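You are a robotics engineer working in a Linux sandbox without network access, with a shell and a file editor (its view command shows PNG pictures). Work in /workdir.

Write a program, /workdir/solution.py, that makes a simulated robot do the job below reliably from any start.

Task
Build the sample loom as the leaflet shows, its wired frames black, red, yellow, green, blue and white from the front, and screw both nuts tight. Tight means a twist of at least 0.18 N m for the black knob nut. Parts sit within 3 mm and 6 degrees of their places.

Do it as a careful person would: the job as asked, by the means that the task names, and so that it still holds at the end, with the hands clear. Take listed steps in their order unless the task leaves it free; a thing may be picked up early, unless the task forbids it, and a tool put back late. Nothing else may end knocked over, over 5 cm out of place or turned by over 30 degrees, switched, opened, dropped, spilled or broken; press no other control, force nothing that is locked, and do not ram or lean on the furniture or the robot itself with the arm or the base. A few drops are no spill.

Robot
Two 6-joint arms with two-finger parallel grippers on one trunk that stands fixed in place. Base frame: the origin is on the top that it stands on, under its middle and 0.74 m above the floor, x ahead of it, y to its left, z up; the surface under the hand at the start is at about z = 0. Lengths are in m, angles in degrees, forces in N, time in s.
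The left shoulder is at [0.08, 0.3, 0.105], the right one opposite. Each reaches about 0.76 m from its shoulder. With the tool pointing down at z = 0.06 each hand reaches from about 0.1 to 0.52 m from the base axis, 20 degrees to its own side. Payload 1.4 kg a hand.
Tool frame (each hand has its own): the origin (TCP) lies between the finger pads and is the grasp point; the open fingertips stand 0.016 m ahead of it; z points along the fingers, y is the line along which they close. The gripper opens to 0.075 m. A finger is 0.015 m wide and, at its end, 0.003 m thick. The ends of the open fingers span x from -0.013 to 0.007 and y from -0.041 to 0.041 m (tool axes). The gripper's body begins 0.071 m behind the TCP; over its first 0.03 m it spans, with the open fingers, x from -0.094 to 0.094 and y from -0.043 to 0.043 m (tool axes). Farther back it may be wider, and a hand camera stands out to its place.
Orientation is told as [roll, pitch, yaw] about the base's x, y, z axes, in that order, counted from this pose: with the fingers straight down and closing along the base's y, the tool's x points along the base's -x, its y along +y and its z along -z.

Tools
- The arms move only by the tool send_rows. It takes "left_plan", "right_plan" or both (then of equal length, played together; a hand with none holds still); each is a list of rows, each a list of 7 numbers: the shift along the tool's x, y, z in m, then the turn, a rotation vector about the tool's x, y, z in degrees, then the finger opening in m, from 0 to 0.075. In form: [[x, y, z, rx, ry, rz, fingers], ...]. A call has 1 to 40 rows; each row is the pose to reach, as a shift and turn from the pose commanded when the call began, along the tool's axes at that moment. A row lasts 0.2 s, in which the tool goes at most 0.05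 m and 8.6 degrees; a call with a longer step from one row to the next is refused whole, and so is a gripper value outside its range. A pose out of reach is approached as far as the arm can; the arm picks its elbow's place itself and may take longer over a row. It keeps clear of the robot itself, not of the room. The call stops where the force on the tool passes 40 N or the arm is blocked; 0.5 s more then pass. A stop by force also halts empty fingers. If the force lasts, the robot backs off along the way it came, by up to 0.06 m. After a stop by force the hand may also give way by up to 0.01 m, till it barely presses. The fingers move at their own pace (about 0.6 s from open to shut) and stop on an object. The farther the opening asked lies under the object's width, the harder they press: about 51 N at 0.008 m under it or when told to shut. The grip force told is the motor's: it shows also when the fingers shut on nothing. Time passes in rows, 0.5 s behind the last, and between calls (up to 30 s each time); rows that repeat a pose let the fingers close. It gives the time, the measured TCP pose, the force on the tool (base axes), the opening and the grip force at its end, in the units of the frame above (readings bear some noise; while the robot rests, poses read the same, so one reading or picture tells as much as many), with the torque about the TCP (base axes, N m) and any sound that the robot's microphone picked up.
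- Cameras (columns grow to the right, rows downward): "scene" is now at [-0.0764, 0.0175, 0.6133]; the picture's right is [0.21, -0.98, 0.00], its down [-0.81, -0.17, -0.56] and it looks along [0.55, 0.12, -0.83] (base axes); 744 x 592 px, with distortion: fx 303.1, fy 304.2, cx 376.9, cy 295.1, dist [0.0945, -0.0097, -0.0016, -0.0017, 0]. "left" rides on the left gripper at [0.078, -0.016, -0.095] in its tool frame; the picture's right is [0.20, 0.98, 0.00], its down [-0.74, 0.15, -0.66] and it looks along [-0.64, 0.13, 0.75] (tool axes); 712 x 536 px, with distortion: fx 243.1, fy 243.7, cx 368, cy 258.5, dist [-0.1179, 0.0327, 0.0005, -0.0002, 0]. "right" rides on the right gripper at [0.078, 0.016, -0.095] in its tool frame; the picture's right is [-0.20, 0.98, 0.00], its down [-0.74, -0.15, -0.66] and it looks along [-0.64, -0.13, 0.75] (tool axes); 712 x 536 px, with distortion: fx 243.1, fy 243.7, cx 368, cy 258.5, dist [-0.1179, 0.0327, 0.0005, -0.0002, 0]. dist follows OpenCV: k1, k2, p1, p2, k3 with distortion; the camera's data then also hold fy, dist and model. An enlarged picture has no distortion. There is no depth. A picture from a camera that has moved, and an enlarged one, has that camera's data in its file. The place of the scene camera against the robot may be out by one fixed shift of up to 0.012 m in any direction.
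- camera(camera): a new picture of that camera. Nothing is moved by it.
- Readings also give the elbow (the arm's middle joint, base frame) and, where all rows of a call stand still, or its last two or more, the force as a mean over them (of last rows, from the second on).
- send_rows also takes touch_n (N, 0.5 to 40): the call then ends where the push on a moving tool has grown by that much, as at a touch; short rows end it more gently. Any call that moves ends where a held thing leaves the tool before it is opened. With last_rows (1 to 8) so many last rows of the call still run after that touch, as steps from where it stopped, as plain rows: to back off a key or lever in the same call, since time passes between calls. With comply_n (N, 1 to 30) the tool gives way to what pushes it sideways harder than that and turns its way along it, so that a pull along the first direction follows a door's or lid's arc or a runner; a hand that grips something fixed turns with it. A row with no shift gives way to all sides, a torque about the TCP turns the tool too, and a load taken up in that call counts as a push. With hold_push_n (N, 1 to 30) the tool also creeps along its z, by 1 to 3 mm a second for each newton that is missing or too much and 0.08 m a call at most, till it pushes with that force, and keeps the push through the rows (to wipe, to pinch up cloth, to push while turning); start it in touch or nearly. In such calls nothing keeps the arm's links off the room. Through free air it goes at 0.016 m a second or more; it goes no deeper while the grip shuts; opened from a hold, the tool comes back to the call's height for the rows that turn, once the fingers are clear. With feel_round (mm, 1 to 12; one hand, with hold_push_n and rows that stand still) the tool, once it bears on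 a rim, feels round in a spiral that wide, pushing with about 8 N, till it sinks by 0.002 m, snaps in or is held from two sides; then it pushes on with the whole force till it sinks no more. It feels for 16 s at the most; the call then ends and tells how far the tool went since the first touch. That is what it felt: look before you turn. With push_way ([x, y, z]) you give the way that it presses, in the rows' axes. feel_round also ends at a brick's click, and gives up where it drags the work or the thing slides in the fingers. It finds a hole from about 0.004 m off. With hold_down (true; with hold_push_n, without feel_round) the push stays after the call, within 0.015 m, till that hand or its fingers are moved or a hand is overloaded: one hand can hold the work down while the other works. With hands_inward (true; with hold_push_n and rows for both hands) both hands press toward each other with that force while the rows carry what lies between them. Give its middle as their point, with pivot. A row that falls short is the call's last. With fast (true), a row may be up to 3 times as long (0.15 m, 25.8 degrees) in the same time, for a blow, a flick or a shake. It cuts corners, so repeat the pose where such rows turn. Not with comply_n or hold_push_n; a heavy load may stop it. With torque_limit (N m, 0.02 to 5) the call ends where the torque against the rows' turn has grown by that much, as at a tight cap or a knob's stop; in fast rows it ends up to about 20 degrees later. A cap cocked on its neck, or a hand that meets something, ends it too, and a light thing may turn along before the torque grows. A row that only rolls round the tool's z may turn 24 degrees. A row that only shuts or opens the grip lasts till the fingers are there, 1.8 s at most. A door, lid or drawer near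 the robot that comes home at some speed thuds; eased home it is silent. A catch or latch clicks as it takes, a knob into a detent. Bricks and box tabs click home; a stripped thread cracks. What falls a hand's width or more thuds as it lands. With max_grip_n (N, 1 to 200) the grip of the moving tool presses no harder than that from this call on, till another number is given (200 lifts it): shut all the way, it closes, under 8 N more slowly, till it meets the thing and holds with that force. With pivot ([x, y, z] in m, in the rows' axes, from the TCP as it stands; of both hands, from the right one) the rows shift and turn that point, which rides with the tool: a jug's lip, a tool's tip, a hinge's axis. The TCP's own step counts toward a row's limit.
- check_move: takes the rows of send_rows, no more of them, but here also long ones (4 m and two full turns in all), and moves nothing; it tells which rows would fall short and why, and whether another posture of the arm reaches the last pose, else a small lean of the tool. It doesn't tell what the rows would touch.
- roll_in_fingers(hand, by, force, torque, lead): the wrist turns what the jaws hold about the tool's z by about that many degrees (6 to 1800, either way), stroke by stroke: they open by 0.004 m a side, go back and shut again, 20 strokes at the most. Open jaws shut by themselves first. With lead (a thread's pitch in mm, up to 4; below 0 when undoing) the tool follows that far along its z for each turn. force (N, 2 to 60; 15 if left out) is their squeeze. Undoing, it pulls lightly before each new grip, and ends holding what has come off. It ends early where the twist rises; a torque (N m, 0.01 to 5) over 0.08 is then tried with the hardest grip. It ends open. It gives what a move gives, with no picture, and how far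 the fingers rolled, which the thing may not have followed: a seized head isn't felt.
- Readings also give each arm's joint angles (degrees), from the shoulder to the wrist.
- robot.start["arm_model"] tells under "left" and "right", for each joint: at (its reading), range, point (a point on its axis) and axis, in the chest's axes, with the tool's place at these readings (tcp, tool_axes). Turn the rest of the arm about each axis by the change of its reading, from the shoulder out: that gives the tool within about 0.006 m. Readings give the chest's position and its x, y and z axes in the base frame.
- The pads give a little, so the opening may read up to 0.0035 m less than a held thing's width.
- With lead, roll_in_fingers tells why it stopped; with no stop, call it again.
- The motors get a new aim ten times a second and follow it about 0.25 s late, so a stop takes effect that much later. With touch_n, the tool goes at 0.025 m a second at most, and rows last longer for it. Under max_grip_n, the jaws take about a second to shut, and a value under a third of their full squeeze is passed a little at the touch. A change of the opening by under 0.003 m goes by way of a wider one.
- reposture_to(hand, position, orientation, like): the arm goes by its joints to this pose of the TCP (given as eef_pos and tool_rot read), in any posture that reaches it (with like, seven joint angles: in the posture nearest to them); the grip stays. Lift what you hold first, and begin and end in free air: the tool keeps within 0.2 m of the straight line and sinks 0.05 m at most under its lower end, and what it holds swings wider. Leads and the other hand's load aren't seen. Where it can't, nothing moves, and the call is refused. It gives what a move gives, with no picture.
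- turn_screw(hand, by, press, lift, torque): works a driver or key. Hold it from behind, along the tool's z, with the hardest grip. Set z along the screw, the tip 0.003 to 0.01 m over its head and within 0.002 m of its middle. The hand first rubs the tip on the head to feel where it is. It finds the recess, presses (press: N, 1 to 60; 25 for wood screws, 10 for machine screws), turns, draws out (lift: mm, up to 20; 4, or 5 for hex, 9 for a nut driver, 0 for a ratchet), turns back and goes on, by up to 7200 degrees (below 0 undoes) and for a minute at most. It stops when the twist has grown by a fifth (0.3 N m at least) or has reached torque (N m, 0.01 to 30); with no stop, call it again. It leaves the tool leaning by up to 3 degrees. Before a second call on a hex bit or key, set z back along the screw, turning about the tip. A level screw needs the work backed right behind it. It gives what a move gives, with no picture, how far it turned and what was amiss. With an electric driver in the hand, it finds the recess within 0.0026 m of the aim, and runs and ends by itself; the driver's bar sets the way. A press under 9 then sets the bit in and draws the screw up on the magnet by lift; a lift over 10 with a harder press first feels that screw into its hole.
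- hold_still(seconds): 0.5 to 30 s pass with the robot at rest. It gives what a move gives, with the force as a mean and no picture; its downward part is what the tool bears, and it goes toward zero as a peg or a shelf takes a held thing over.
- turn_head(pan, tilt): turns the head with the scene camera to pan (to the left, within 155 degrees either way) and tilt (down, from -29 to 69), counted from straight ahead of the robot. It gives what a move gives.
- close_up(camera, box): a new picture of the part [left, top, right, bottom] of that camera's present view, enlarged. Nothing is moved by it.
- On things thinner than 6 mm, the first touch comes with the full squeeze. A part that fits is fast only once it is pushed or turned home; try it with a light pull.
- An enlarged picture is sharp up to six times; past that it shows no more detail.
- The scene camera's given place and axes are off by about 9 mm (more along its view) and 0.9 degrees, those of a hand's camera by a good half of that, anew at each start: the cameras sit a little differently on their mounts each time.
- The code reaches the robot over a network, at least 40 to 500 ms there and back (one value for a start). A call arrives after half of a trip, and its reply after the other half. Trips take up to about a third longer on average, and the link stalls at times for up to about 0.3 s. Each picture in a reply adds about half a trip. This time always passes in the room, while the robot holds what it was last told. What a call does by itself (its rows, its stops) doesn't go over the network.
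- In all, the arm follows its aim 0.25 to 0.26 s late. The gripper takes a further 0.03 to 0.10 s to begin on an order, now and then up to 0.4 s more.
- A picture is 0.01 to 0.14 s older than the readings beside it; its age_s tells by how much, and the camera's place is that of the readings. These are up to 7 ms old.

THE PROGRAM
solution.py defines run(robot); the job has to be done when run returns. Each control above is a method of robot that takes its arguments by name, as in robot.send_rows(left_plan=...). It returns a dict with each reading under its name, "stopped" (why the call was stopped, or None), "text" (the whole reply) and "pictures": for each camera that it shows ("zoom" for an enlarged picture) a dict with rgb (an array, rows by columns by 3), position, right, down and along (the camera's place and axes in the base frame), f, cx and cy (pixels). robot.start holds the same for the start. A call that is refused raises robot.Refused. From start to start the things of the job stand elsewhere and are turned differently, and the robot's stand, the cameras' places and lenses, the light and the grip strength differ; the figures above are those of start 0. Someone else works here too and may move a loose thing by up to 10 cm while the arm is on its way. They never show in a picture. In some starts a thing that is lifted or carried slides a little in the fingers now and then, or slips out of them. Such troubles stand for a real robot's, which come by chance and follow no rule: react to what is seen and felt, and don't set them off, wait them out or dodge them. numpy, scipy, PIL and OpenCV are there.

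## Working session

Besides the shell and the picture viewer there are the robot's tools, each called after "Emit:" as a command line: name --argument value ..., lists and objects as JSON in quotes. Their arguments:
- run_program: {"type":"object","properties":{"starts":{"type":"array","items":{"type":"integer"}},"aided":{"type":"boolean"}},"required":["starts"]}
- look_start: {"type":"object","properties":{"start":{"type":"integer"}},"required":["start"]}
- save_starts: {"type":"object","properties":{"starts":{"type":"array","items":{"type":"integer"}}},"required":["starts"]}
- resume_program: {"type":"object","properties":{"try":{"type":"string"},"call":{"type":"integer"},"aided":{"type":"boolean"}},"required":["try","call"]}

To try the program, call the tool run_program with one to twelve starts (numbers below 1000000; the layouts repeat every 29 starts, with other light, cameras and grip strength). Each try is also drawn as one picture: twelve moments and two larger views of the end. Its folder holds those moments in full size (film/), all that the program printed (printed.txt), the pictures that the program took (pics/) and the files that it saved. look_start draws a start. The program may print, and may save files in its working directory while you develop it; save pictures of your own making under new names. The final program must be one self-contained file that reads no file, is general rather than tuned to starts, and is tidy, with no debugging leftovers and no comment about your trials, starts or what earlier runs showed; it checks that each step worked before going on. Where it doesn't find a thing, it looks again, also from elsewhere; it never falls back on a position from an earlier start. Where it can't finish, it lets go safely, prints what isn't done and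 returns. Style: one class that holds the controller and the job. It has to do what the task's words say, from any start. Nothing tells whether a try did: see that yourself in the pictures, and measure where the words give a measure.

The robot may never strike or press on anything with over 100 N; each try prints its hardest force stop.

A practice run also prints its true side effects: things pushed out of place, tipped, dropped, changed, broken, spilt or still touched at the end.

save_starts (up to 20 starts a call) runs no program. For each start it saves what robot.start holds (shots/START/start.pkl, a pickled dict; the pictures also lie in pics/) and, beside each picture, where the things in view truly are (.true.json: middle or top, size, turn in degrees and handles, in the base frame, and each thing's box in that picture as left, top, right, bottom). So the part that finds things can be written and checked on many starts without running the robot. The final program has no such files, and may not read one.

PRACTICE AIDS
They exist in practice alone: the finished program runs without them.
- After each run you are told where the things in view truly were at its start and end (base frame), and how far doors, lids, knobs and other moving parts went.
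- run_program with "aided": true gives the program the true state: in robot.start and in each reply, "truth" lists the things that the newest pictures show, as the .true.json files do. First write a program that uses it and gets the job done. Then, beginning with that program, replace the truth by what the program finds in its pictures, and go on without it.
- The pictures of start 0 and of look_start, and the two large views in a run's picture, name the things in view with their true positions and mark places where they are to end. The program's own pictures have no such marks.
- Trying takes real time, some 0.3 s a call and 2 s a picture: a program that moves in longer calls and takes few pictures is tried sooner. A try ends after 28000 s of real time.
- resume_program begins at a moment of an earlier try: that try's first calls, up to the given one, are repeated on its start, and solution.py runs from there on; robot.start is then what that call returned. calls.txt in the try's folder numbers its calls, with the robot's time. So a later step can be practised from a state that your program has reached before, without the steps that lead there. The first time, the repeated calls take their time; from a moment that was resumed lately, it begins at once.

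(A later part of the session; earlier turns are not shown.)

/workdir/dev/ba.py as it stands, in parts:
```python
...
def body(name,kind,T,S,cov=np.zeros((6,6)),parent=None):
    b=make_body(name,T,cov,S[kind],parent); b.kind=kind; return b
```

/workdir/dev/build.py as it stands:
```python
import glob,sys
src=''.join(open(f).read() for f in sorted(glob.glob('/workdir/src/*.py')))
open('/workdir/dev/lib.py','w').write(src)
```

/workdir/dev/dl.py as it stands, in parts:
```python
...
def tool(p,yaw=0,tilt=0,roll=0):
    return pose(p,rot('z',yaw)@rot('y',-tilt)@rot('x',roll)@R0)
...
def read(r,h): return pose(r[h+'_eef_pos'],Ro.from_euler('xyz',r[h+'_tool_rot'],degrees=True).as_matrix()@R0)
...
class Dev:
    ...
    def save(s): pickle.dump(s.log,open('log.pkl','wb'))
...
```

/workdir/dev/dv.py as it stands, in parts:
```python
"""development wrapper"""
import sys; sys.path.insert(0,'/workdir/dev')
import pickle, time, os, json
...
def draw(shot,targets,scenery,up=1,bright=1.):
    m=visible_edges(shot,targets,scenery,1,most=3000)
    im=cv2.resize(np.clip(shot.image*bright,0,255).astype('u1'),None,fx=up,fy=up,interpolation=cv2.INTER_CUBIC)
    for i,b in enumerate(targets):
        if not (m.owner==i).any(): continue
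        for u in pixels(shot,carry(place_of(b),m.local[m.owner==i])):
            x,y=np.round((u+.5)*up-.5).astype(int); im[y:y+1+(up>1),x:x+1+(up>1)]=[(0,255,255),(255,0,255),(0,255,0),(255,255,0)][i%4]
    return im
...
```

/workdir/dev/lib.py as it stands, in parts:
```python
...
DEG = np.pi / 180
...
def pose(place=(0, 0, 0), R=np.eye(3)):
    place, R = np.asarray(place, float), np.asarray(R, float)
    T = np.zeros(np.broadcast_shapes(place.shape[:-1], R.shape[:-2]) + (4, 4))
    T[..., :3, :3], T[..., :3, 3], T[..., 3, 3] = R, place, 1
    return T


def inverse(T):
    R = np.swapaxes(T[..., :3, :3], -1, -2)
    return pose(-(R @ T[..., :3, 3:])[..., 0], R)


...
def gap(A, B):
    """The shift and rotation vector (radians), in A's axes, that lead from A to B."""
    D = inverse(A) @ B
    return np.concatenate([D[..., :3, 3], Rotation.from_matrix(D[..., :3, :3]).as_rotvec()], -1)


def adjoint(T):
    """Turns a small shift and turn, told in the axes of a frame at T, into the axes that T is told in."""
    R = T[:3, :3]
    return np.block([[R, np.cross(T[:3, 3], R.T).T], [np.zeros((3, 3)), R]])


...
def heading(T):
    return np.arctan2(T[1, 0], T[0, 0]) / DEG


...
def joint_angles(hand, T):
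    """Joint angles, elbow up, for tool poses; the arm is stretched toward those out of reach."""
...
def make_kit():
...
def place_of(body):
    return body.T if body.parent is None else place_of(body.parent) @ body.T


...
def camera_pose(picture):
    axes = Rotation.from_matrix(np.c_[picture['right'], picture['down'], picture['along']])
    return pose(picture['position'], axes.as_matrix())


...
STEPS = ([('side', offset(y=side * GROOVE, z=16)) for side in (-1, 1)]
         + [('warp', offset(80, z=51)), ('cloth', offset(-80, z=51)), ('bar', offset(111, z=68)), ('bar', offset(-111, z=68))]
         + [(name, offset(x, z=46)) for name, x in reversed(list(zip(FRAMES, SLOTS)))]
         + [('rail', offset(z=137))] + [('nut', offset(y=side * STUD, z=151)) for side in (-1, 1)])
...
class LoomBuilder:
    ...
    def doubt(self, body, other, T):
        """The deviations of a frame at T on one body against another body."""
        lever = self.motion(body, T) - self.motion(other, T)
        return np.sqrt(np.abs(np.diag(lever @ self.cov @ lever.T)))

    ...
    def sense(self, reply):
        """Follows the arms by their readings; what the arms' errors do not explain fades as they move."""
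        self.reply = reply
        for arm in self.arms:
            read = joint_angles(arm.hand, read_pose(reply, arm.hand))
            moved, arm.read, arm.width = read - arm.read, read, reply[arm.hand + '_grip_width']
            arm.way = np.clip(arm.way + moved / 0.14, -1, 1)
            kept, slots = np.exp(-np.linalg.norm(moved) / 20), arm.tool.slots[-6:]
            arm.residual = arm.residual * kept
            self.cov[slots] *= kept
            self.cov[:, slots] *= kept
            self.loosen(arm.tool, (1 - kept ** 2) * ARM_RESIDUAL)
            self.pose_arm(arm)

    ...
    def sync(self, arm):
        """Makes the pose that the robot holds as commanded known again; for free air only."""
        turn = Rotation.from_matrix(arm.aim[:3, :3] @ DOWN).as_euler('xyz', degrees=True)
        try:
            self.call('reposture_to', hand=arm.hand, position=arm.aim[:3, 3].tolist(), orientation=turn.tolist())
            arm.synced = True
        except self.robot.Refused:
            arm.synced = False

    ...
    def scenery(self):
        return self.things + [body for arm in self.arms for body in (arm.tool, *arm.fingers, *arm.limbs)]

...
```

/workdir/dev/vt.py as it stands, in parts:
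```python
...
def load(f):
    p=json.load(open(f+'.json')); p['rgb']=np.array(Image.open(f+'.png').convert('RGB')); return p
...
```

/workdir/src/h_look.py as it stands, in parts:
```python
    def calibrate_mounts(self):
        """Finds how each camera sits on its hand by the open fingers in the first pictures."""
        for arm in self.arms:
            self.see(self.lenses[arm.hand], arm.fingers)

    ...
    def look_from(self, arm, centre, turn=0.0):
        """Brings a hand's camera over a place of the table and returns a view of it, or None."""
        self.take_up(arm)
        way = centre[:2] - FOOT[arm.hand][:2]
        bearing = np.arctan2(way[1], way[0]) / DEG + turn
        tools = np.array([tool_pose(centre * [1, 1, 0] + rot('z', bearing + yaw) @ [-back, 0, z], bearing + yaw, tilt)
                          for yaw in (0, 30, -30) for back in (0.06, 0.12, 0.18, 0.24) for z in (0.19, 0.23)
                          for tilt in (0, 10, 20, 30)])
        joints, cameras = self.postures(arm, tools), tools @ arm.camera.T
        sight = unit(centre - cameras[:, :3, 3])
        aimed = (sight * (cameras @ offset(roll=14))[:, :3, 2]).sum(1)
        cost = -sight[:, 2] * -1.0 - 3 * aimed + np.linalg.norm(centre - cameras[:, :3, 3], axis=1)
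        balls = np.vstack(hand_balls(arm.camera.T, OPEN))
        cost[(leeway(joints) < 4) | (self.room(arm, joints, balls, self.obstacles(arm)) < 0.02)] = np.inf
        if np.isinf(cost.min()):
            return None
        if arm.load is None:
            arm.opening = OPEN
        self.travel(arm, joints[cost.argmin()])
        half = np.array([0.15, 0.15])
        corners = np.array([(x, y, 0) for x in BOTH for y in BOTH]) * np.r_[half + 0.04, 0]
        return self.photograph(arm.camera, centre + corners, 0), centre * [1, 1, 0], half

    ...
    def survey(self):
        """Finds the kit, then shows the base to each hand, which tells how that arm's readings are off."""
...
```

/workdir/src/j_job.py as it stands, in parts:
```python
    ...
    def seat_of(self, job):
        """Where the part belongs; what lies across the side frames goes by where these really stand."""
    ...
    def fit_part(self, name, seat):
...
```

```bash
cd /workdir; cat src/i_plan.py src/j_job.py
```

```text
    # ------------------------------------------------------------ planning

    def posture_costs(self, arm, stations, opening, obstacles):
        """What each of many ways to stand costs; a way is a tool pose in each of the stations."""
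        joints = self.postures(arm, np.array(stations))
        spare = leeway(joints).min(0)
        costs = np.where(spare > 0, 0.12 * np.maximum(0, 20 - spare) + 0.3 * np.maximum(0, 7 - spare), np.inf)
        fingers, housing = hand_balls(arm.camera.T, opening)
        for tools, postures in zip(stations, joints):
            kept = np.flatnonzero(costs < np.inf)
            if len(kept):
                wide = self.room(arm, postures[kept], housing, obstacles) / MM
                close = np.minimum(clearance(tools[kept], fingers, obstacles, False), clearance(tools[kept], fingers, []) + 0.004) / MM
                crowded = 0.08 * np.maximum(0, 14 - wide) + 0.2 * np.maximum(0, 4 - close) + 0.4 * np.maximum(0, 5 - wide)
                costs[kept] += np.where((wide > 1) & (close > -0.5), crowded, np.inf)
        return costs

    def plan(self, part, start, seat, stations):
        """The best arm and grip to take a part from the start through the stations, told from its seat; or None."""
        turns, turn_costs = symmetries(part.name)
        best = None
        for arm in self.arms:
            obstacles = [(body.shape, place_of(body)) for body in self.things if body is not part]
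            for grip in make_grips(part.name, part.shape, arm.camera.T):
                held = (turns[:, None] @ grip.tools).reshape(-1, 4, 4)
                tools = start @ held
                rises = height_to_clear(tools, part.shape, start)
                taking = self.posture_costs(arm, [tools, withdrawn(tools, rises / 2), withdrawn(tools, rises)],
                                            grip.width + 0.009, obstacles).reshape(len(turns), -1) + turn_costs[:, None]
                if np.isinf(taking.min()):
                    continue
                ways = [seat @ station @ held for station in stations]
                ways.append(withdrawn(ways[-1], height_to_clear(ways[-1], part.shape, seat) - 0.01))
                giving = self.posture_costs(arm, ways, grip.width + 0.004, obstacles) + self.blindness(arm, part, held)
                giving = giving.reshape(len(turns), -1) + turn_costs[:, None]
                costs = grip.costs + taking.min(0) + giving.min(0) + 0.2 * arm.parked
                costs += [sum(2.0 for hand, T in part.shunned if hand == arm.hand and np.abs(T - tool).max() < 0.1)
                          for tool in grip.tools]
                k = costs.argmin()
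                if costs[k] < (best.cost if best else np.inf):
                    first, second = turns[taking[:, k].argmin()], turns[giving[:, k].argmin()]
                    best = SimpleNamespace(arm=arm, part=part, cost=costs[k], width=grip.width, hold=grip.tools[k],
                                           grip=first @ grip.tools[k], turn=first @ inverse(second))
        return best

    def blindness(self, arm, part, tools):
        """A cost for the ends of a held part that the hand's camera would not see."""
        low, high = part.shape.low, part.shape.high
        ends = np.diag(np.arange(3) == np.argmax(high - low)) @ np.array([low, high]).T * 0.87
        ends = ends.T + [0, 0, low[2]]
        lens = self.lenses[arm.hand]
        spots = pixels(lens, carry(inverse(tools @ arm.camera.T), ends), pose())
        return 0.7 * (~in_picture(lens, spots, 25)).sum(1)

    def widest(self, job, tools, most):
        """How wide the fingers can open at the tool poses without coming near other things."""
        obstacles = self.obstacles(job.arm, job.part)
        for extra in np.arange(most, 0.005, -0.002):
            fingers = hand_balls(job.arm.camera.T, job.width + extra)[0]
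            if min(clearance(tools, fingers, obstacles, False).min() - 0.003, clearance(tools, fingers, []).min()) > 0:
                break
        return min(OPEN, job.width + extra)

    # ------------------------------------------------------------ taking and giving

    def lose(self, part):
        part.T, part.parent = place_of(part), None
        self.things = [body for body in self.things if body is not part]
        self.lost.append(part)

    def pick(self, job):
        arm, part = job.arm, job.part
        self.take_up(arm)
        tool = place_of(part) @ job.grip
        rise = height_to_clear(tool, part.shape, place_of(part))
        arm.opening = self.widest(job, withdrawn(np.array([tool] * 2), [0, 0.012]), 0.024)
        self.travel(arm, self.postures(arm, withdrawn(tool, rise)))
        self.loosen(part, spread([1.5, 1.5, 0.2], [0.2, 0.2, 1.5]))
        if not self.inspect(arm, part):
            self.lose(part)
            raise Setback('it is not where it was')
        focus = inverse(job.grip)
        self.settle(arm, withdrawn(place_of(part) @ job.grip, rise) @ focus, focus, sizes(2, 1.5))
        self.glide(arm, [withdrawn(place_of(part) @ job.grip, 0.003)], 8)
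        if not self.inspect(arm, part):
            self.glide(arm, [withdrawn(arm.tool.T, rise)], 10)
            self.lose(part)
            raise Setback('it is not between the fingers')
        self.settle(arm, place_of(part), focus, sizes(1, 0.8))
        before = inverse(arm.tool.T) @ place_of(part)
        self.set_fingers(arm, 0)
        if not -0.005 < arm.width - job.width < 0.003:
            self.set_fingers(arm, job.width + 0.012)
            self.glide(arm, [withdrawn(arm.tool.T, rise)], 10)
            raise Setback('the fingers did not close on it')
        slip = gap(focus @ job.grip, before @ job.grip) * [1, 0, 1, 0, 1, 0]
        arm.load = part
        axes = adjoint(inverse(job.grip @ pose()))
        lever = adjoint(job.grip)
        self.put(part, arm.tool.T @ nudge(slip) @ focus, lever @ spread([1.5, 0.7, 1.5], [1.5, 2, 1.5]) @ lever.T, arm.tool)
        self.glide(arm, [raised(arm.tool.T, 0.03)], 6)
        self.check_load(job)

    def check_load(self, job):
        """Makes sure that the part is still in the hand, and finds how it sits there."""
        arm, part, lever = job.arm, job.part, adjoint(job.grip)
        if arm.width < job.width - 0.005:
            arm.load = None
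            self.lose(part)
            raise Setback('it slipped out of the fingers')
        shot = self.photograph(arm.camera, self.in_view(arm.camera, carry(place_of(part), part.shape.balls[:, :3])), 25)
        for doubt in (0.5, 2.5, 6):
            self.loosen(part, lever @ spread([doubt, 0.2, doubt], [0.3, 1.5 * doubt, 0.3]) @ lever.T)
            if self.see(shot, [part], 0.35):
                return

    def seat_of(self, job):
        """Where the part belongs; what lies across the side frames goes by where these really stand."""
        if job.part.name in ('side', 'rail', 'nut'):
            return self.base.T @ job.seat
        x, _, z = job.seat[:3, 3]
        right, left = sorted((carry(side.T, np.array([(x, 0, z - 0.016)]))[0] for side in self.sides), key=lambda p: p[1])
        middle = np.r_[(left + right)[:2] / 2, z]
        return self.base.T @ pose(middle, rot('z', np.arctan2(right[0] - left[0], left[1] - right[1]) / DEG))

    def error(self, job, station):
        """The step from where the held part is to a station."""
        return gap(place_of(job.part) @ job.turn, self.seat_of(job) @ station)

    def tool_at(self, job, station):
        return self.seat_of(job) @ station @ inverse(job.part.T @ job.turn)

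    def line_up(self, job, station, tolerance):
        """Looks and corrects until the held part is at a station."""
        for _ in range(5):
            if not self.watch(job):
                raise Setback('the part does not show against the loom')
            if (np.abs(self.error(job, station)) < tolerance).all():
                return
            self.settle(job.arm, self.seat_of(job) @ station, job.part.T @ job.turn, 0.8 * tolerance)

    def slide(self, job, stations, pace=3.0):
        """Leads the held part through stations where it may touch the loom, and measures what came of it."""
        self.glide(job.arm, [self.tool_at(job, station) for station in stations], pace, False)
        self.expect_shifts(job)
        if not self.watch(job):
            self.expect_shifts(job, 3)
            self.watch(job)

    def expect_shifts(self, job, scale=1):
        """Touching may have shifted the base, the side frames in their grooves and the part in the fingers."""
        self.loosen(self.base, spread([scale, scale, 0], [0, 0, 0.3 * scale]))
        self.loosen(job.arm.tool, spread(0.5, 0.1))
        lever = adjoint(job.grip)
        self.loosen(job.part, lever @ spread([0.7 * scale, 0.2, 0.7 * scale], np.array([0.6, 1.5, 0.6]) * scale) @ lever.T)
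        for side in self.sides:
            self.put(side, self.base.T @ offset(y=np.sign(side.T[1, 3]) * GROOVE, z=16), SIDE_PLAY, self.base)

    def stations(self, name, seat):
        """The poses, told from its seat, that a part's way has to allow for."""
        if name == 'side':
            lean = 7 * np.sign(seat[1, 3])
            return [offset(z=32, roll=lean), offset(z=15, roll=lean), offset()]
        return [offset(z=ENTRY[name] + 14), offset(z=ENTRY[name] / 2), offset()]

    def lower_side(self, job):
        """One corner goes into the groove first and is slid against its walls; the rest follows it down."""
        out, end = np.sign(job.seat[1, 3]), self.far_end(job, 0)
        corner = offset(x=124 * end, y=-6 * out)

        def station(back, aside, z, roll, pitch):
            return corner @ offset(-back * end, aside * out, z, roll * out, pitch * end) @ inverse(corner)

        self.line_up(job, station(3, 3, 14, 7, 4), sizes([1, 0.7, 1.5], [1.2, 0.7, 0.3]))
        self.slide(job, [station(3, 3, 6, 7, 4), station(3, -2, 5, 7, 4), station(3, -1, -1, 3, 4),
                         station(-2.5, -0.5, -1, 2, 4)], 2)
        self.slide(job, [station(-1.5, 0, -1, 1, 2), station(-0.5, 0, -2, 0, 0)])

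    def lower_across(self, job):
        """One end goes into its notch first and is moved up to its side frame, which leaves room for the other."""
        entry, end = ENTRY[job.part.name], self.far_end(job, 1)
        self.line_up(job, offset(y=-3 * end, z=entry + 8, roll=-3 * end), sizes([0.7, 1.2, 1.5], [0.8, 0.8, 0.4]))
        inside = offset(y=0.7 * end, z=max(entry - 14, 0))
        self.slide(job, [offset(y=-3 * end, z=entry - 0.5, roll=-3 * end), offset(y=1.3 * end, z=entry - 1, roll=-3 * end), inside], 2)
        if self.shortfall(job) > inside[2, 3] + 0.006:
            raise Setback('it did not enter the notches')
        self.slide(job, [offset(z=-1.5)], 5)

    def far_end(self, job, axis):
        """The end of the part, along an axis of the base, that the hand's camera looks toward."""
        return 1 if place_of(job.arm.camera)[:3, 2] @ self.base.T[:3, axis] > 0 else -1

    def shortfall(self, job):
        """How far the higher end of the part is above its seat."""
        T = inverse(self.seat_of(job)) @ place_of(job.part) @ job.turn
        return T[2, 3] + (abs(T[2, 0]) * 0.124 if job.part.name == 'side' else abs(T[2, 1]) * 0.071)

    def release(self, job):
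        arm, part = job.arm, job.part
        rise = height_to_clear(arm.tool.T, part.shape, place_of(part)) - 0.008
        opening = self.widest(job, withdrawn(np.array([arm.tool.T] * 2), [0, 0.012]), 0.016)
        arm.aim = arm.aim
        self.set_fingers(arm, opening)
        arm.load = None
        self.put(part, place_of(part), spread(1.5, 1.2), self.base)
        self.glide(arm, [withdrawn(arm.tool.T, rise)], 6, False)

    def fit_part(self, name, seat):
        self.hunt((name,))
        stations = self.stations(name, seat)
        jobs = [self.plan(part, place_of(part), self.base.T @ seat, stations)
                for part in self.things if part.name == name and not part.seated]
        if not any(jobs):
            raise Setback('no grip reaches both the part and its place')
        job = min(filter(None, jobs), key=lambda job: job.cost)
        job.seat = seat
        self.pick(job)
        self.travel(job.arm, self.postures(job.arm, self.tool_at(job, stations[0])))
        self.check_load(job)
        self.expect_shifts(job)
        (self.lower_side if name == 'side' else self.lower_across)(job)
        if self.shortfall(job) > 0.003:
            raise Setback('it does not go down')
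        self.release(job)
        self.loosen(self.base, spread([1, 1, 0], [0, 0, 0.3]))
        shot = self.photograph(job.arm.camera, self.in_view(job.arm.camera, carry(place_of(job.part), job.part.shape.balls[:, :3])), 25)
        self.see(shot, [self.base] + self.sides)
        self.see(shot, [job.part])
        job.part.seated = True
        self.put(job.part, self.seat_of(job) @ (pose() if name == 'side' else inverse(job.turn)), SIDE_PLAY, self.base)
        if name == 'side':
            self.sides.append(job.part)
```

View /workdir/start0/pics/000_scene.png

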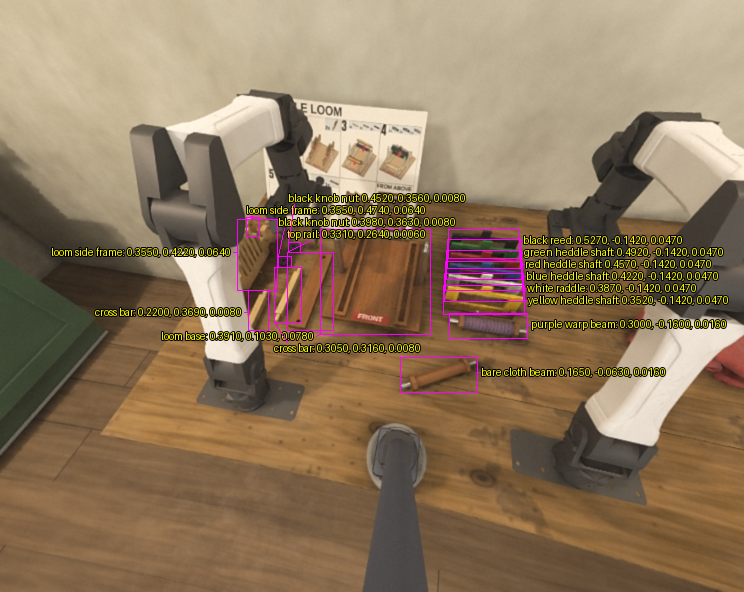

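```bash
cd /workdir; ls runs | tail -20; cat runs/011_start45/calls.txt | cut -c1-220 | head -30; ls runs/011_start45; python3 - <<'E'
import json
d=json.load(open('/workdir/shots/0/pics/000_scene.true.json'))
print({k:v for k,v in d.items() if k!='things'})
for t in d['things'][:6]: print(t)
E
```

```text
004_start24
005_start0
006_start3
007_start3
008_start3
008_start8
009_start3
010_start29
010_start30
010_start31
011_start30
011_start32
011_start35
011_start37
011_start41
011_start42
011_start45
011_start47
011_start51
011_start53
1 6.8 s send_rows
2 7.6 s reposture_to
3 13.2 s send_rows
4 14.0 s reposture_to
5 14.1 s close_up
6 14.2 s close_up
7 14.3 s close_up
8 14.5 s close_up
9 21.9 s send_rows
10 22.0 s close_up
11 29.5 s send_rows
12 37.3 s send_rows
13 37.4 s close_up
calls.txt
film
film.png
out.pkl
pics
printed.txt
solution.py
{'time_s': 0.0}
{'name': 'loom base', 'centre': [0.391, 0.103, 0.078], 'size': [0.23, 0.274, 0.155], 'yaw': -90.0, 'tilt': 0, 'foot_top_z': [0.0, 0.155], 'box': [320, 229, 430, 334]}
{'name': 'loom side frame', 'centre': [0.355, 0.474, 0.064], 'size': [0.012, 0.248, 0.115], 'yaw': -90.0, 'tilt': 0, 'foot_top_z': [0.006, 0.121], 'box': [246, 217, 259, 236]}
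{'name': 'loom side frame', 'centre': [0.355, 0.422, 0.064], 'size': [0.012, 0.248, 0.115], 'yaw': -90.0, 'tilt': 0, 'foot_top_z': [0.006, 0.121], 'box': [237, 219, 277, 290]}
{'name': 'red heddle shaft', 'centre': [0.457, -0.142, 0.047], 'size': [0.162, 0.01, 0.082], 'yaw': -90.0, 'tilt': 0, 'foot_top_z': [0.006, 0.088], 'box': [446, 250, 521, 279]}
{'name': 'yellow heddle shaft', 'centre': [0.352, -0.142, 0.047], 'size': [0.162, 0.01, 0.082], 'yaw': -90.0, 'tilt': 0, 'foot_top_z': [0.006, 0.088], 'box': [443, 285, 524, 314]}
{'name': 'green heddle shaft', 'centre': [0.492, -0.142, 0.047], 'size': [0.162, 0.01, 0.082], 'yaw': -90.0, 'tilt': 0, 'foot_top_z': [0.006, 0.088], 'box': [447, 239, 520, 268]}
```

```bash
cd /workdir; ls runs/011_start45/pics; df -h /workdir | tail -1; du -sh runs; cat runs/011_start45/printed.txt | head
```

```text
000_left.json
000_left.png
000_right.json
000_right.png
000_scene.json
000_scene.png
007_zoom.json
007_zoom.png
008_zoom.json
008_zoom.png
009_zoom.json
009_zoom.png
010_zoom.json
010_zoom.png
013_zoom.json
013_zoom.png
018_zoom.json
018_zoom.png
/dev/vda        252G  2.2G   79G   3% /
392M	runs
left [ 1.3  -1.43 -1.65  0.64  0.    0.43]
right [ 3.39  2.26  4.69 -0.61  0.79  0.81]
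```

```bash
cd /workdir; cat > dev/dw.py <<'E'
"""development wrapper: logs, overlays, state"""
import sys; sys.path.insert(0,'/workdir/dev')
from dv import *
import io, traceback, glob
DUMP=True
class Counted:
    def __init__(s,robot,n=0): s.r,s.n,s.start,s.Refused,s.truth=robot,n,robot.start,robot.Refused,None
    def __getattr__(s,name):
        f=getattr(s.r,name)
        def g(**k):
            s.n+=1
            r=f(**k)
            if r.get('truth'): s.truth=r['truth']
            return r
        return g
class P(pickle.Pickler):
    def __init__(s,f,b): super().__init__(f); s.keys={id(v):k for k,v in b.kit.items()}; s.b=b; s.l={id(v.image) for v in b.lenses.values()}|{id(v.blurred) for v in b.lenses.values()}
    def persistent_id(s,o):
        if id(o) in s.keys: return ('kit',s.keys[id(o)])
        if o is s.b.kit: return ('allkit',0)
        if o is s.b.robot: return ('none',0)
        if id(o) in s.l: return ('none',0)
_KIT=None
class UP(pickle.Unpickler):
    def persistent_load(s,p):
        global _KIT
        if _KIT is None: _KIT=make_kit()
        return _KIT[p[1]] if p[0]=='kit' else _KIT if p[0]=='allkit' else None
def dump(b,extra,path):
    with open(path,'wb') as f: P(f,b).dump((b,extra))
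def load(path):
    with open(path,'rb') as f: b,e=UP(f).load()
    if isinstance(e,dict) and 'shot' in e: e['shot'].image=e['shot'].image.astype('f4')
    return b,e
def f6(v): return '['+' '.join('%.1f'%x for x in v[:3]*1000)+' | '+' '.join('%.2f'%x for x in v[3:]/DEG)+']'
class Dev(LoomBuilder):
    def log(s,*a): print('%4d %6.1f'%(s.robot.n,s.reply.get('t',0)),*a,flush=True)
    def call(s,control,**k):
        r=super().call(control,**k)
        s.reply=r={a:v for a,v in r.items() if a not in('pictures','truth')}
        h=k.get('hand') or ('left' if 'left_plan' in k else 'right')
        arm=s.arms[h=='right']
        rows=k.get(h+'_plan')
        s.log('   .',control,h,len(rows) if rows else '', {a:v for a,v in k.items() if a not in('left_plan','right_plan','hand','position','orientation')} or '','F',r[h+'_wrist_force'],'M',r[h+'_ft_torque'],'w',r[h+'_grip_width'],r[h+'_gripper_force'],'STOP '+str(r['stopped']) if r['stopped'] else '',*[(a,v) for a,v in r.items() if 'reach' in a or 'sound' in a or 'heard' in a])
        return r
    def send(s,arm,poses,**k):
        ok=super().send(arm,poses,**k)
        s.log('      behind',joint_angles(arm.hand,arm.aim)-arm.read)
        return ok
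    def see(s,shot,targets,enough=0.3,**k):
        names='+'.join(t.name for t in targets); s.seen=getattr(s,'seen',0)+1
        tag='%04d_%d_%s_%s'%(s.robot.n,s.seen%10,shot.camera.name,names)
        if DUMP and isinstance(s.robot,Counted):
            os.makedirs('dbg',exist_ok=True)
            sh=SimpleNamespace(**vars(shot)); sh.image=shot.image.astype('u1'); sh.blurred={}
            dump(s,dict(shot=sh,targets=targets,enough=enough),'dbg/'+tag+'.pkl')
        before=[inverse(place_of(shot.camera))@place_of(t) for t in targets]; res={}
        real=lib.fit
        def spy(*a,**k): res['r']=real(*a,**k); return res['r']
        lib.fit=spy; t0=time.process_time()
        try: ok=super().see(shot,targets,enough,**k)
        finally: lib.fit=real
        r=res.get('r')
        s.log('  see',shot.camera.name,names,'OK' if ok else 'FAIL',None if r is None else 'score %.2f sup %.2f n %d'%(r.score,r.support,r.count),f6(gap(before[0],inverse(place_of(shot.camera))@place_of(targets[0]))),'cpu %.1f'%(time.process_time()-t0))
        if DUMP and isinstance(s.robot,Counted):
            try: Image.fromarray(draw(shot,targets,s.scenery())).save('dbg/'+tag+'.jpg',quality=90)
            except Exception as e: print('draw',e)
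        return ok
    def find(s,body,views,any_turn=False):
        ok=super().find(body,views,any_turn)
        s.log('  find',body.name,ok,body.T[:3,3]*1000 if ok else '', '%.1f'%heading(body.T) if ok else '')
        return ok
    def pick(s,job):
        s.log('PICK',job.part.name,job.arm.hand,'cost %.1f'%job.cost,'grip',job.hold[:3,3]*1000,job.hold[:3,2],job.hold[:3,1])
        return super().pick(job)
    def watch(s,job):
        r=super().watch(job)
        T=place_of(job.part)@job.turn
        s.log(' at',f6(gap(s.seat_of(job),T)),'+-',f6(s.doubt(job.part,s.base,T)),'in hand',f6(gap(job.grip,inverse(job.part.T))))
        return r
    def settle(s,arm,goal,focus,tolerance):
        super().settle(arm,goal,focus,tolerance)
        s.log('  settled',f6(gap(goal,arm.tool.T@focus)))
    def mark(s,label,extra=None):
        s.log('MARK',label)
        if isinstance(s.robot,Counted): dump(s,dict(n=s.robot.n,extra=extra),'state_%s.pkl'%label)
def begin(robot,resume=None):
    if resume:
        b,e=load(resume); b.robot=Counted(robot,e['n']); b.sense({a:v for a,v in robot.start.items() if a not in('pictures','truth')})
        return b,e['extra']
    c=Counted(robot); b=Dev(c); b.reply={a:v for a,v in b.reply.items() if a not in('pictures','truth')}
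    return b,None
E
cat > solution.py <<'E'
import sys; sys.path.insert(0,'/workdir/dev')
from dw import *
def run(robot):
    b,k=begin(robot)
    b.survey()
    for i,(name,seat) in enumerate(STEPS[:2]):
        b.mark('s%d'%i,i)
        b.fit_part(name,seat)
    b.mark('s2',2)
E
python3 - <<'E'
import re
p='/workdir/src/j_job.py';s=open(p).read()
s=s.replace("        axes = adjoint(inverse(job.grip @ pose()))\n","").replace("        arm.aim = arm.aim\n","")
open(p,'w').write(s)
p='/workdir/src/h_look.py';s=open(p).read()
s=s.replace("cost = -sight[:, 2] * -1.0 - 3 * aimed","cost = sight[:, 2] - 3 * aimed")
open(p,'w').write(s)
E
python3 dev/build.py; python3 -c "
import sys; sys.path.insert(0,'dev')
import dw"
```

```text
(no output)
```

Emit:
run_program --starts '[0]'

```text
start 0: the program ran to its end; ended at 148 s after 76 calls; force stops 0; side effects: none; picture: runs/012_start0/film.png
truly, at the start (base frame, m): loom base middle [0.391, 0.103, 0.078], turned -90.0 degrees; loom side frame middle [0.355, 0.474, 0.064], turned -90.0 degrees; loom side frame middle [0.355, 0.422, 0.064], turned -90.0 degrees; red heddle shaft middle [0.457, -0.142, 0.047], turned -90.0 degrees; yellow heddle shaft middle [0.352, -0.142, 0.047], turned -90.0 degrees; green heddle shaft middle [0.492, -0.142, 0.047], turned -90.0 degrees; blue heddle shaft middle [0.422, -0.142, 0.047], turned -90.0 degrees; black reed middle [0.527, -0.142, 0.047], turned -90.0 degrees; white raddle middle [0.387, -0.142, 0.047], turned -90.0 degrees; purple warp beam middle [0.3, -0.16, 0.016], turned -89.0 degrees; bare cloth beam middle [0.165, -0.063, 0.016], turned 120.0 degrees; cross bar middle [0.305, 0.316, 0.008], turned 0.0 degrees; cross bar middle [0.22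, 0.369, 0.008], turned -178.0 degrees; top rail middle [0.331, 0.264, 0.006], turned 0.0 degrees; black knob nut middle [0.398, 0.363, 0.008], turned -113.0 degrees; black knob nut middle [0.452, 0.356, 0.008], turned -70.0 degrees
truly, at the end (base frame, m): loom base middle [0.391, 0.103, 0.078], turned -90.0 degrees; loom side frame middle [0.391, 0.174, 0.074], turned -90.0 degrees; loom side frame middle [0.392, 0.032, 0.074], turned -90.0 degrees; red heddle shaft middle [0.457, -0.142, 0.047], turned -90.0 degrees; yellow heddle shaft middle [0.352, -0.142, 0.047], turned -90.0 degrees; green heddle shaft middle [0.492, -0.142, 0.047], turned -90.0 degrees; blue heddle shaft middle [0.422, -0.142, 0.047], turned -90.0 degrees; black reed middle [0.527, -0.142, 0.047], turned -90.0 degrees; white raddle middle [0.387, -0.142, 0.047], turned -90.0 degrees; purple warp beam middle [0.3, -0.16, 0.016], turned -89.0 degrees; bare cloth beam middle [0.165, -0.063, 0.016], turned 120.0 degrees; cross bar middle [0.305, 0.316, 0.008], turned 0.0 degrees; cross bar middle [0.22, 0.369, 0.008], turned -178.0 degrees; top rail middle [0.331, 0.264, 0.006], turned 0.0 degrees; black knob nut middle [0.398, 0.363, 0.008], turned -113.0 degrees; black knob nut middle [0.452, 0.356, 0.008], turned -70.0 degrees
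134.7   settled [0.7 0.5 0.0 | -0.08 -0.44 0.09]
  66  134.7   see left base+side OK score 0.65 sup 0.65 n 942 [0.0 0.1 -0.6 | 0.09 0.10 0.03] cpu 0.2
  66  134.7   see left side OK score 0.52 sup 0.52 n 585 [0.1 0.1 0.1 | 0.04 -0.07 -0.00] cpu 0.1
  67  134.7   see scene base+side OK score 0.62 sup 0.62 n 1367 [-0.0 -0.0 -0.0 | 0.01 -0.01 -0.01] cpu 0.2
  67  134.7   see scene side OK score 0.46 sup 0.49 n 675 [0.1 -0.0 0.1 | -0.00 0.15 0.02] cpu 0.1
  67  134.7  at [-1.9 3.5 24.0 | 6.83 3.52 -0.18] +- [0.2 0.1 0.1 | 0.04 0.08 0.03] in hand [-0.9 -0.3 -0.3 | -0.10 -0.10 -0.04]
  68  140.3    . send_rows left 19  F [-2.1, -0.6, 0.9] M [-0.01, -0.11, 0.07] w 0.0115 50.8 
  68  140.3       behind [ 0.48  0.16 -0.37 -1.32 -0.49 -0.61]
  69  140.3   see left base+side OK score 0.65 sup 0.66 n 903 [0.9 -0.1 -0.1 | -0.10 0.11 0.11] cpu 0.2
  69  140.3   see left side OK score 0.54 sup 0.54 n 584 [-0.0 -0.0 -0.1 | 0.02 0.02 -0.07] cpu 0.1
  70  140.3   see scene base+side OK score 0.61 sup 0.62 n 1349 [-0.5 -0.1 0.0 | -0.00 -0.01 -0.03] cpu 0.2
  70  140.3   see scene side OK score 0.57 sup 0.59 n 666 [0.2 0.0 0.1 | 0.07 -0.03 0.07] cpu 0.1
  70  140.3  at [0.3 0.3 9.1 | 2.35 4.14 -0.12] +- [0.2 0.1 0.1 | 0.04 0.08 0.04] in hand [-0.9 -0.3 -0.4 | -0.07 -0.08 -0.09]
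  71  143.4    . send_rows left 7  F [0.8, -0.8, 0.6] M [0.0, -0.07, 0.01] w 0.0115 51.3 
  71  143.4       behind [ 0.19 -0.92  1.46 -1.72 -0.13 -0.43]
  72  143.4   see left base+side OK score 0.70 sup 0.70 n 903 [0.8 0.2 -0.6 | -0.08 0.07 0.01] cpu 0.2
  72  143.4   see left side OK score 0.51 sup 0.52 n 559 [-0.1 -1.6 -0.1 | -0.59 0.03 -0.87] cpu 0.1
  73  143.4   see scene base+side OK score 0.61 sup 0.63 n 1281 [-0.5 -0.1 0.0 | -0.01 -0.01 0.03] cpu 0.1
  73  143.4   see scene side OK score 0.35 sup 0.53 n 579 [-0.8 0.5 0.4 | 0.20 0.31 0.51] cpu 0.1
  73  143.4  at [-0.3 -1.2 1.1 | -0.47 0.72 -0.36] +- [0.2 0.1 0.1 | 0.06 0.09 0.04] in hand [-0.9 0.0 -0.5 | -0.74 -0.34 -0.36]
  74  145.5    . send_rows left 1  F [0.7, -0.1, 0.2] M [-0.01, 0.01, -0.01] w 0.0255 0.1 
  74  145.5       behind [ 0.16 -0.63  0.95 -0.9   0.04 -0.4 ]
  75  147.5    . send_rows left 7  F [-0.3, 0.3, -0.9] M [-0.01, -0.02, 0.0] w 0.0255 0.1 
  75  147.5       behind [ 0.2   0.37 -0.95  0.7   0.07 -0.29]
  76  147.5   see left base+side OK score 0.67 sup 0.68 n 864 [0.4 0.9 -0.2 | 0.05 0.16 0.06] cpu 0.2
  76  147.5   see left side OK score 0.45 sup 0.45 n 700 [-1.1 1.3 -0.9 | 0.26 -0.32 -0.12] cpu 0.5
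  76  147.5 MARK s2
```

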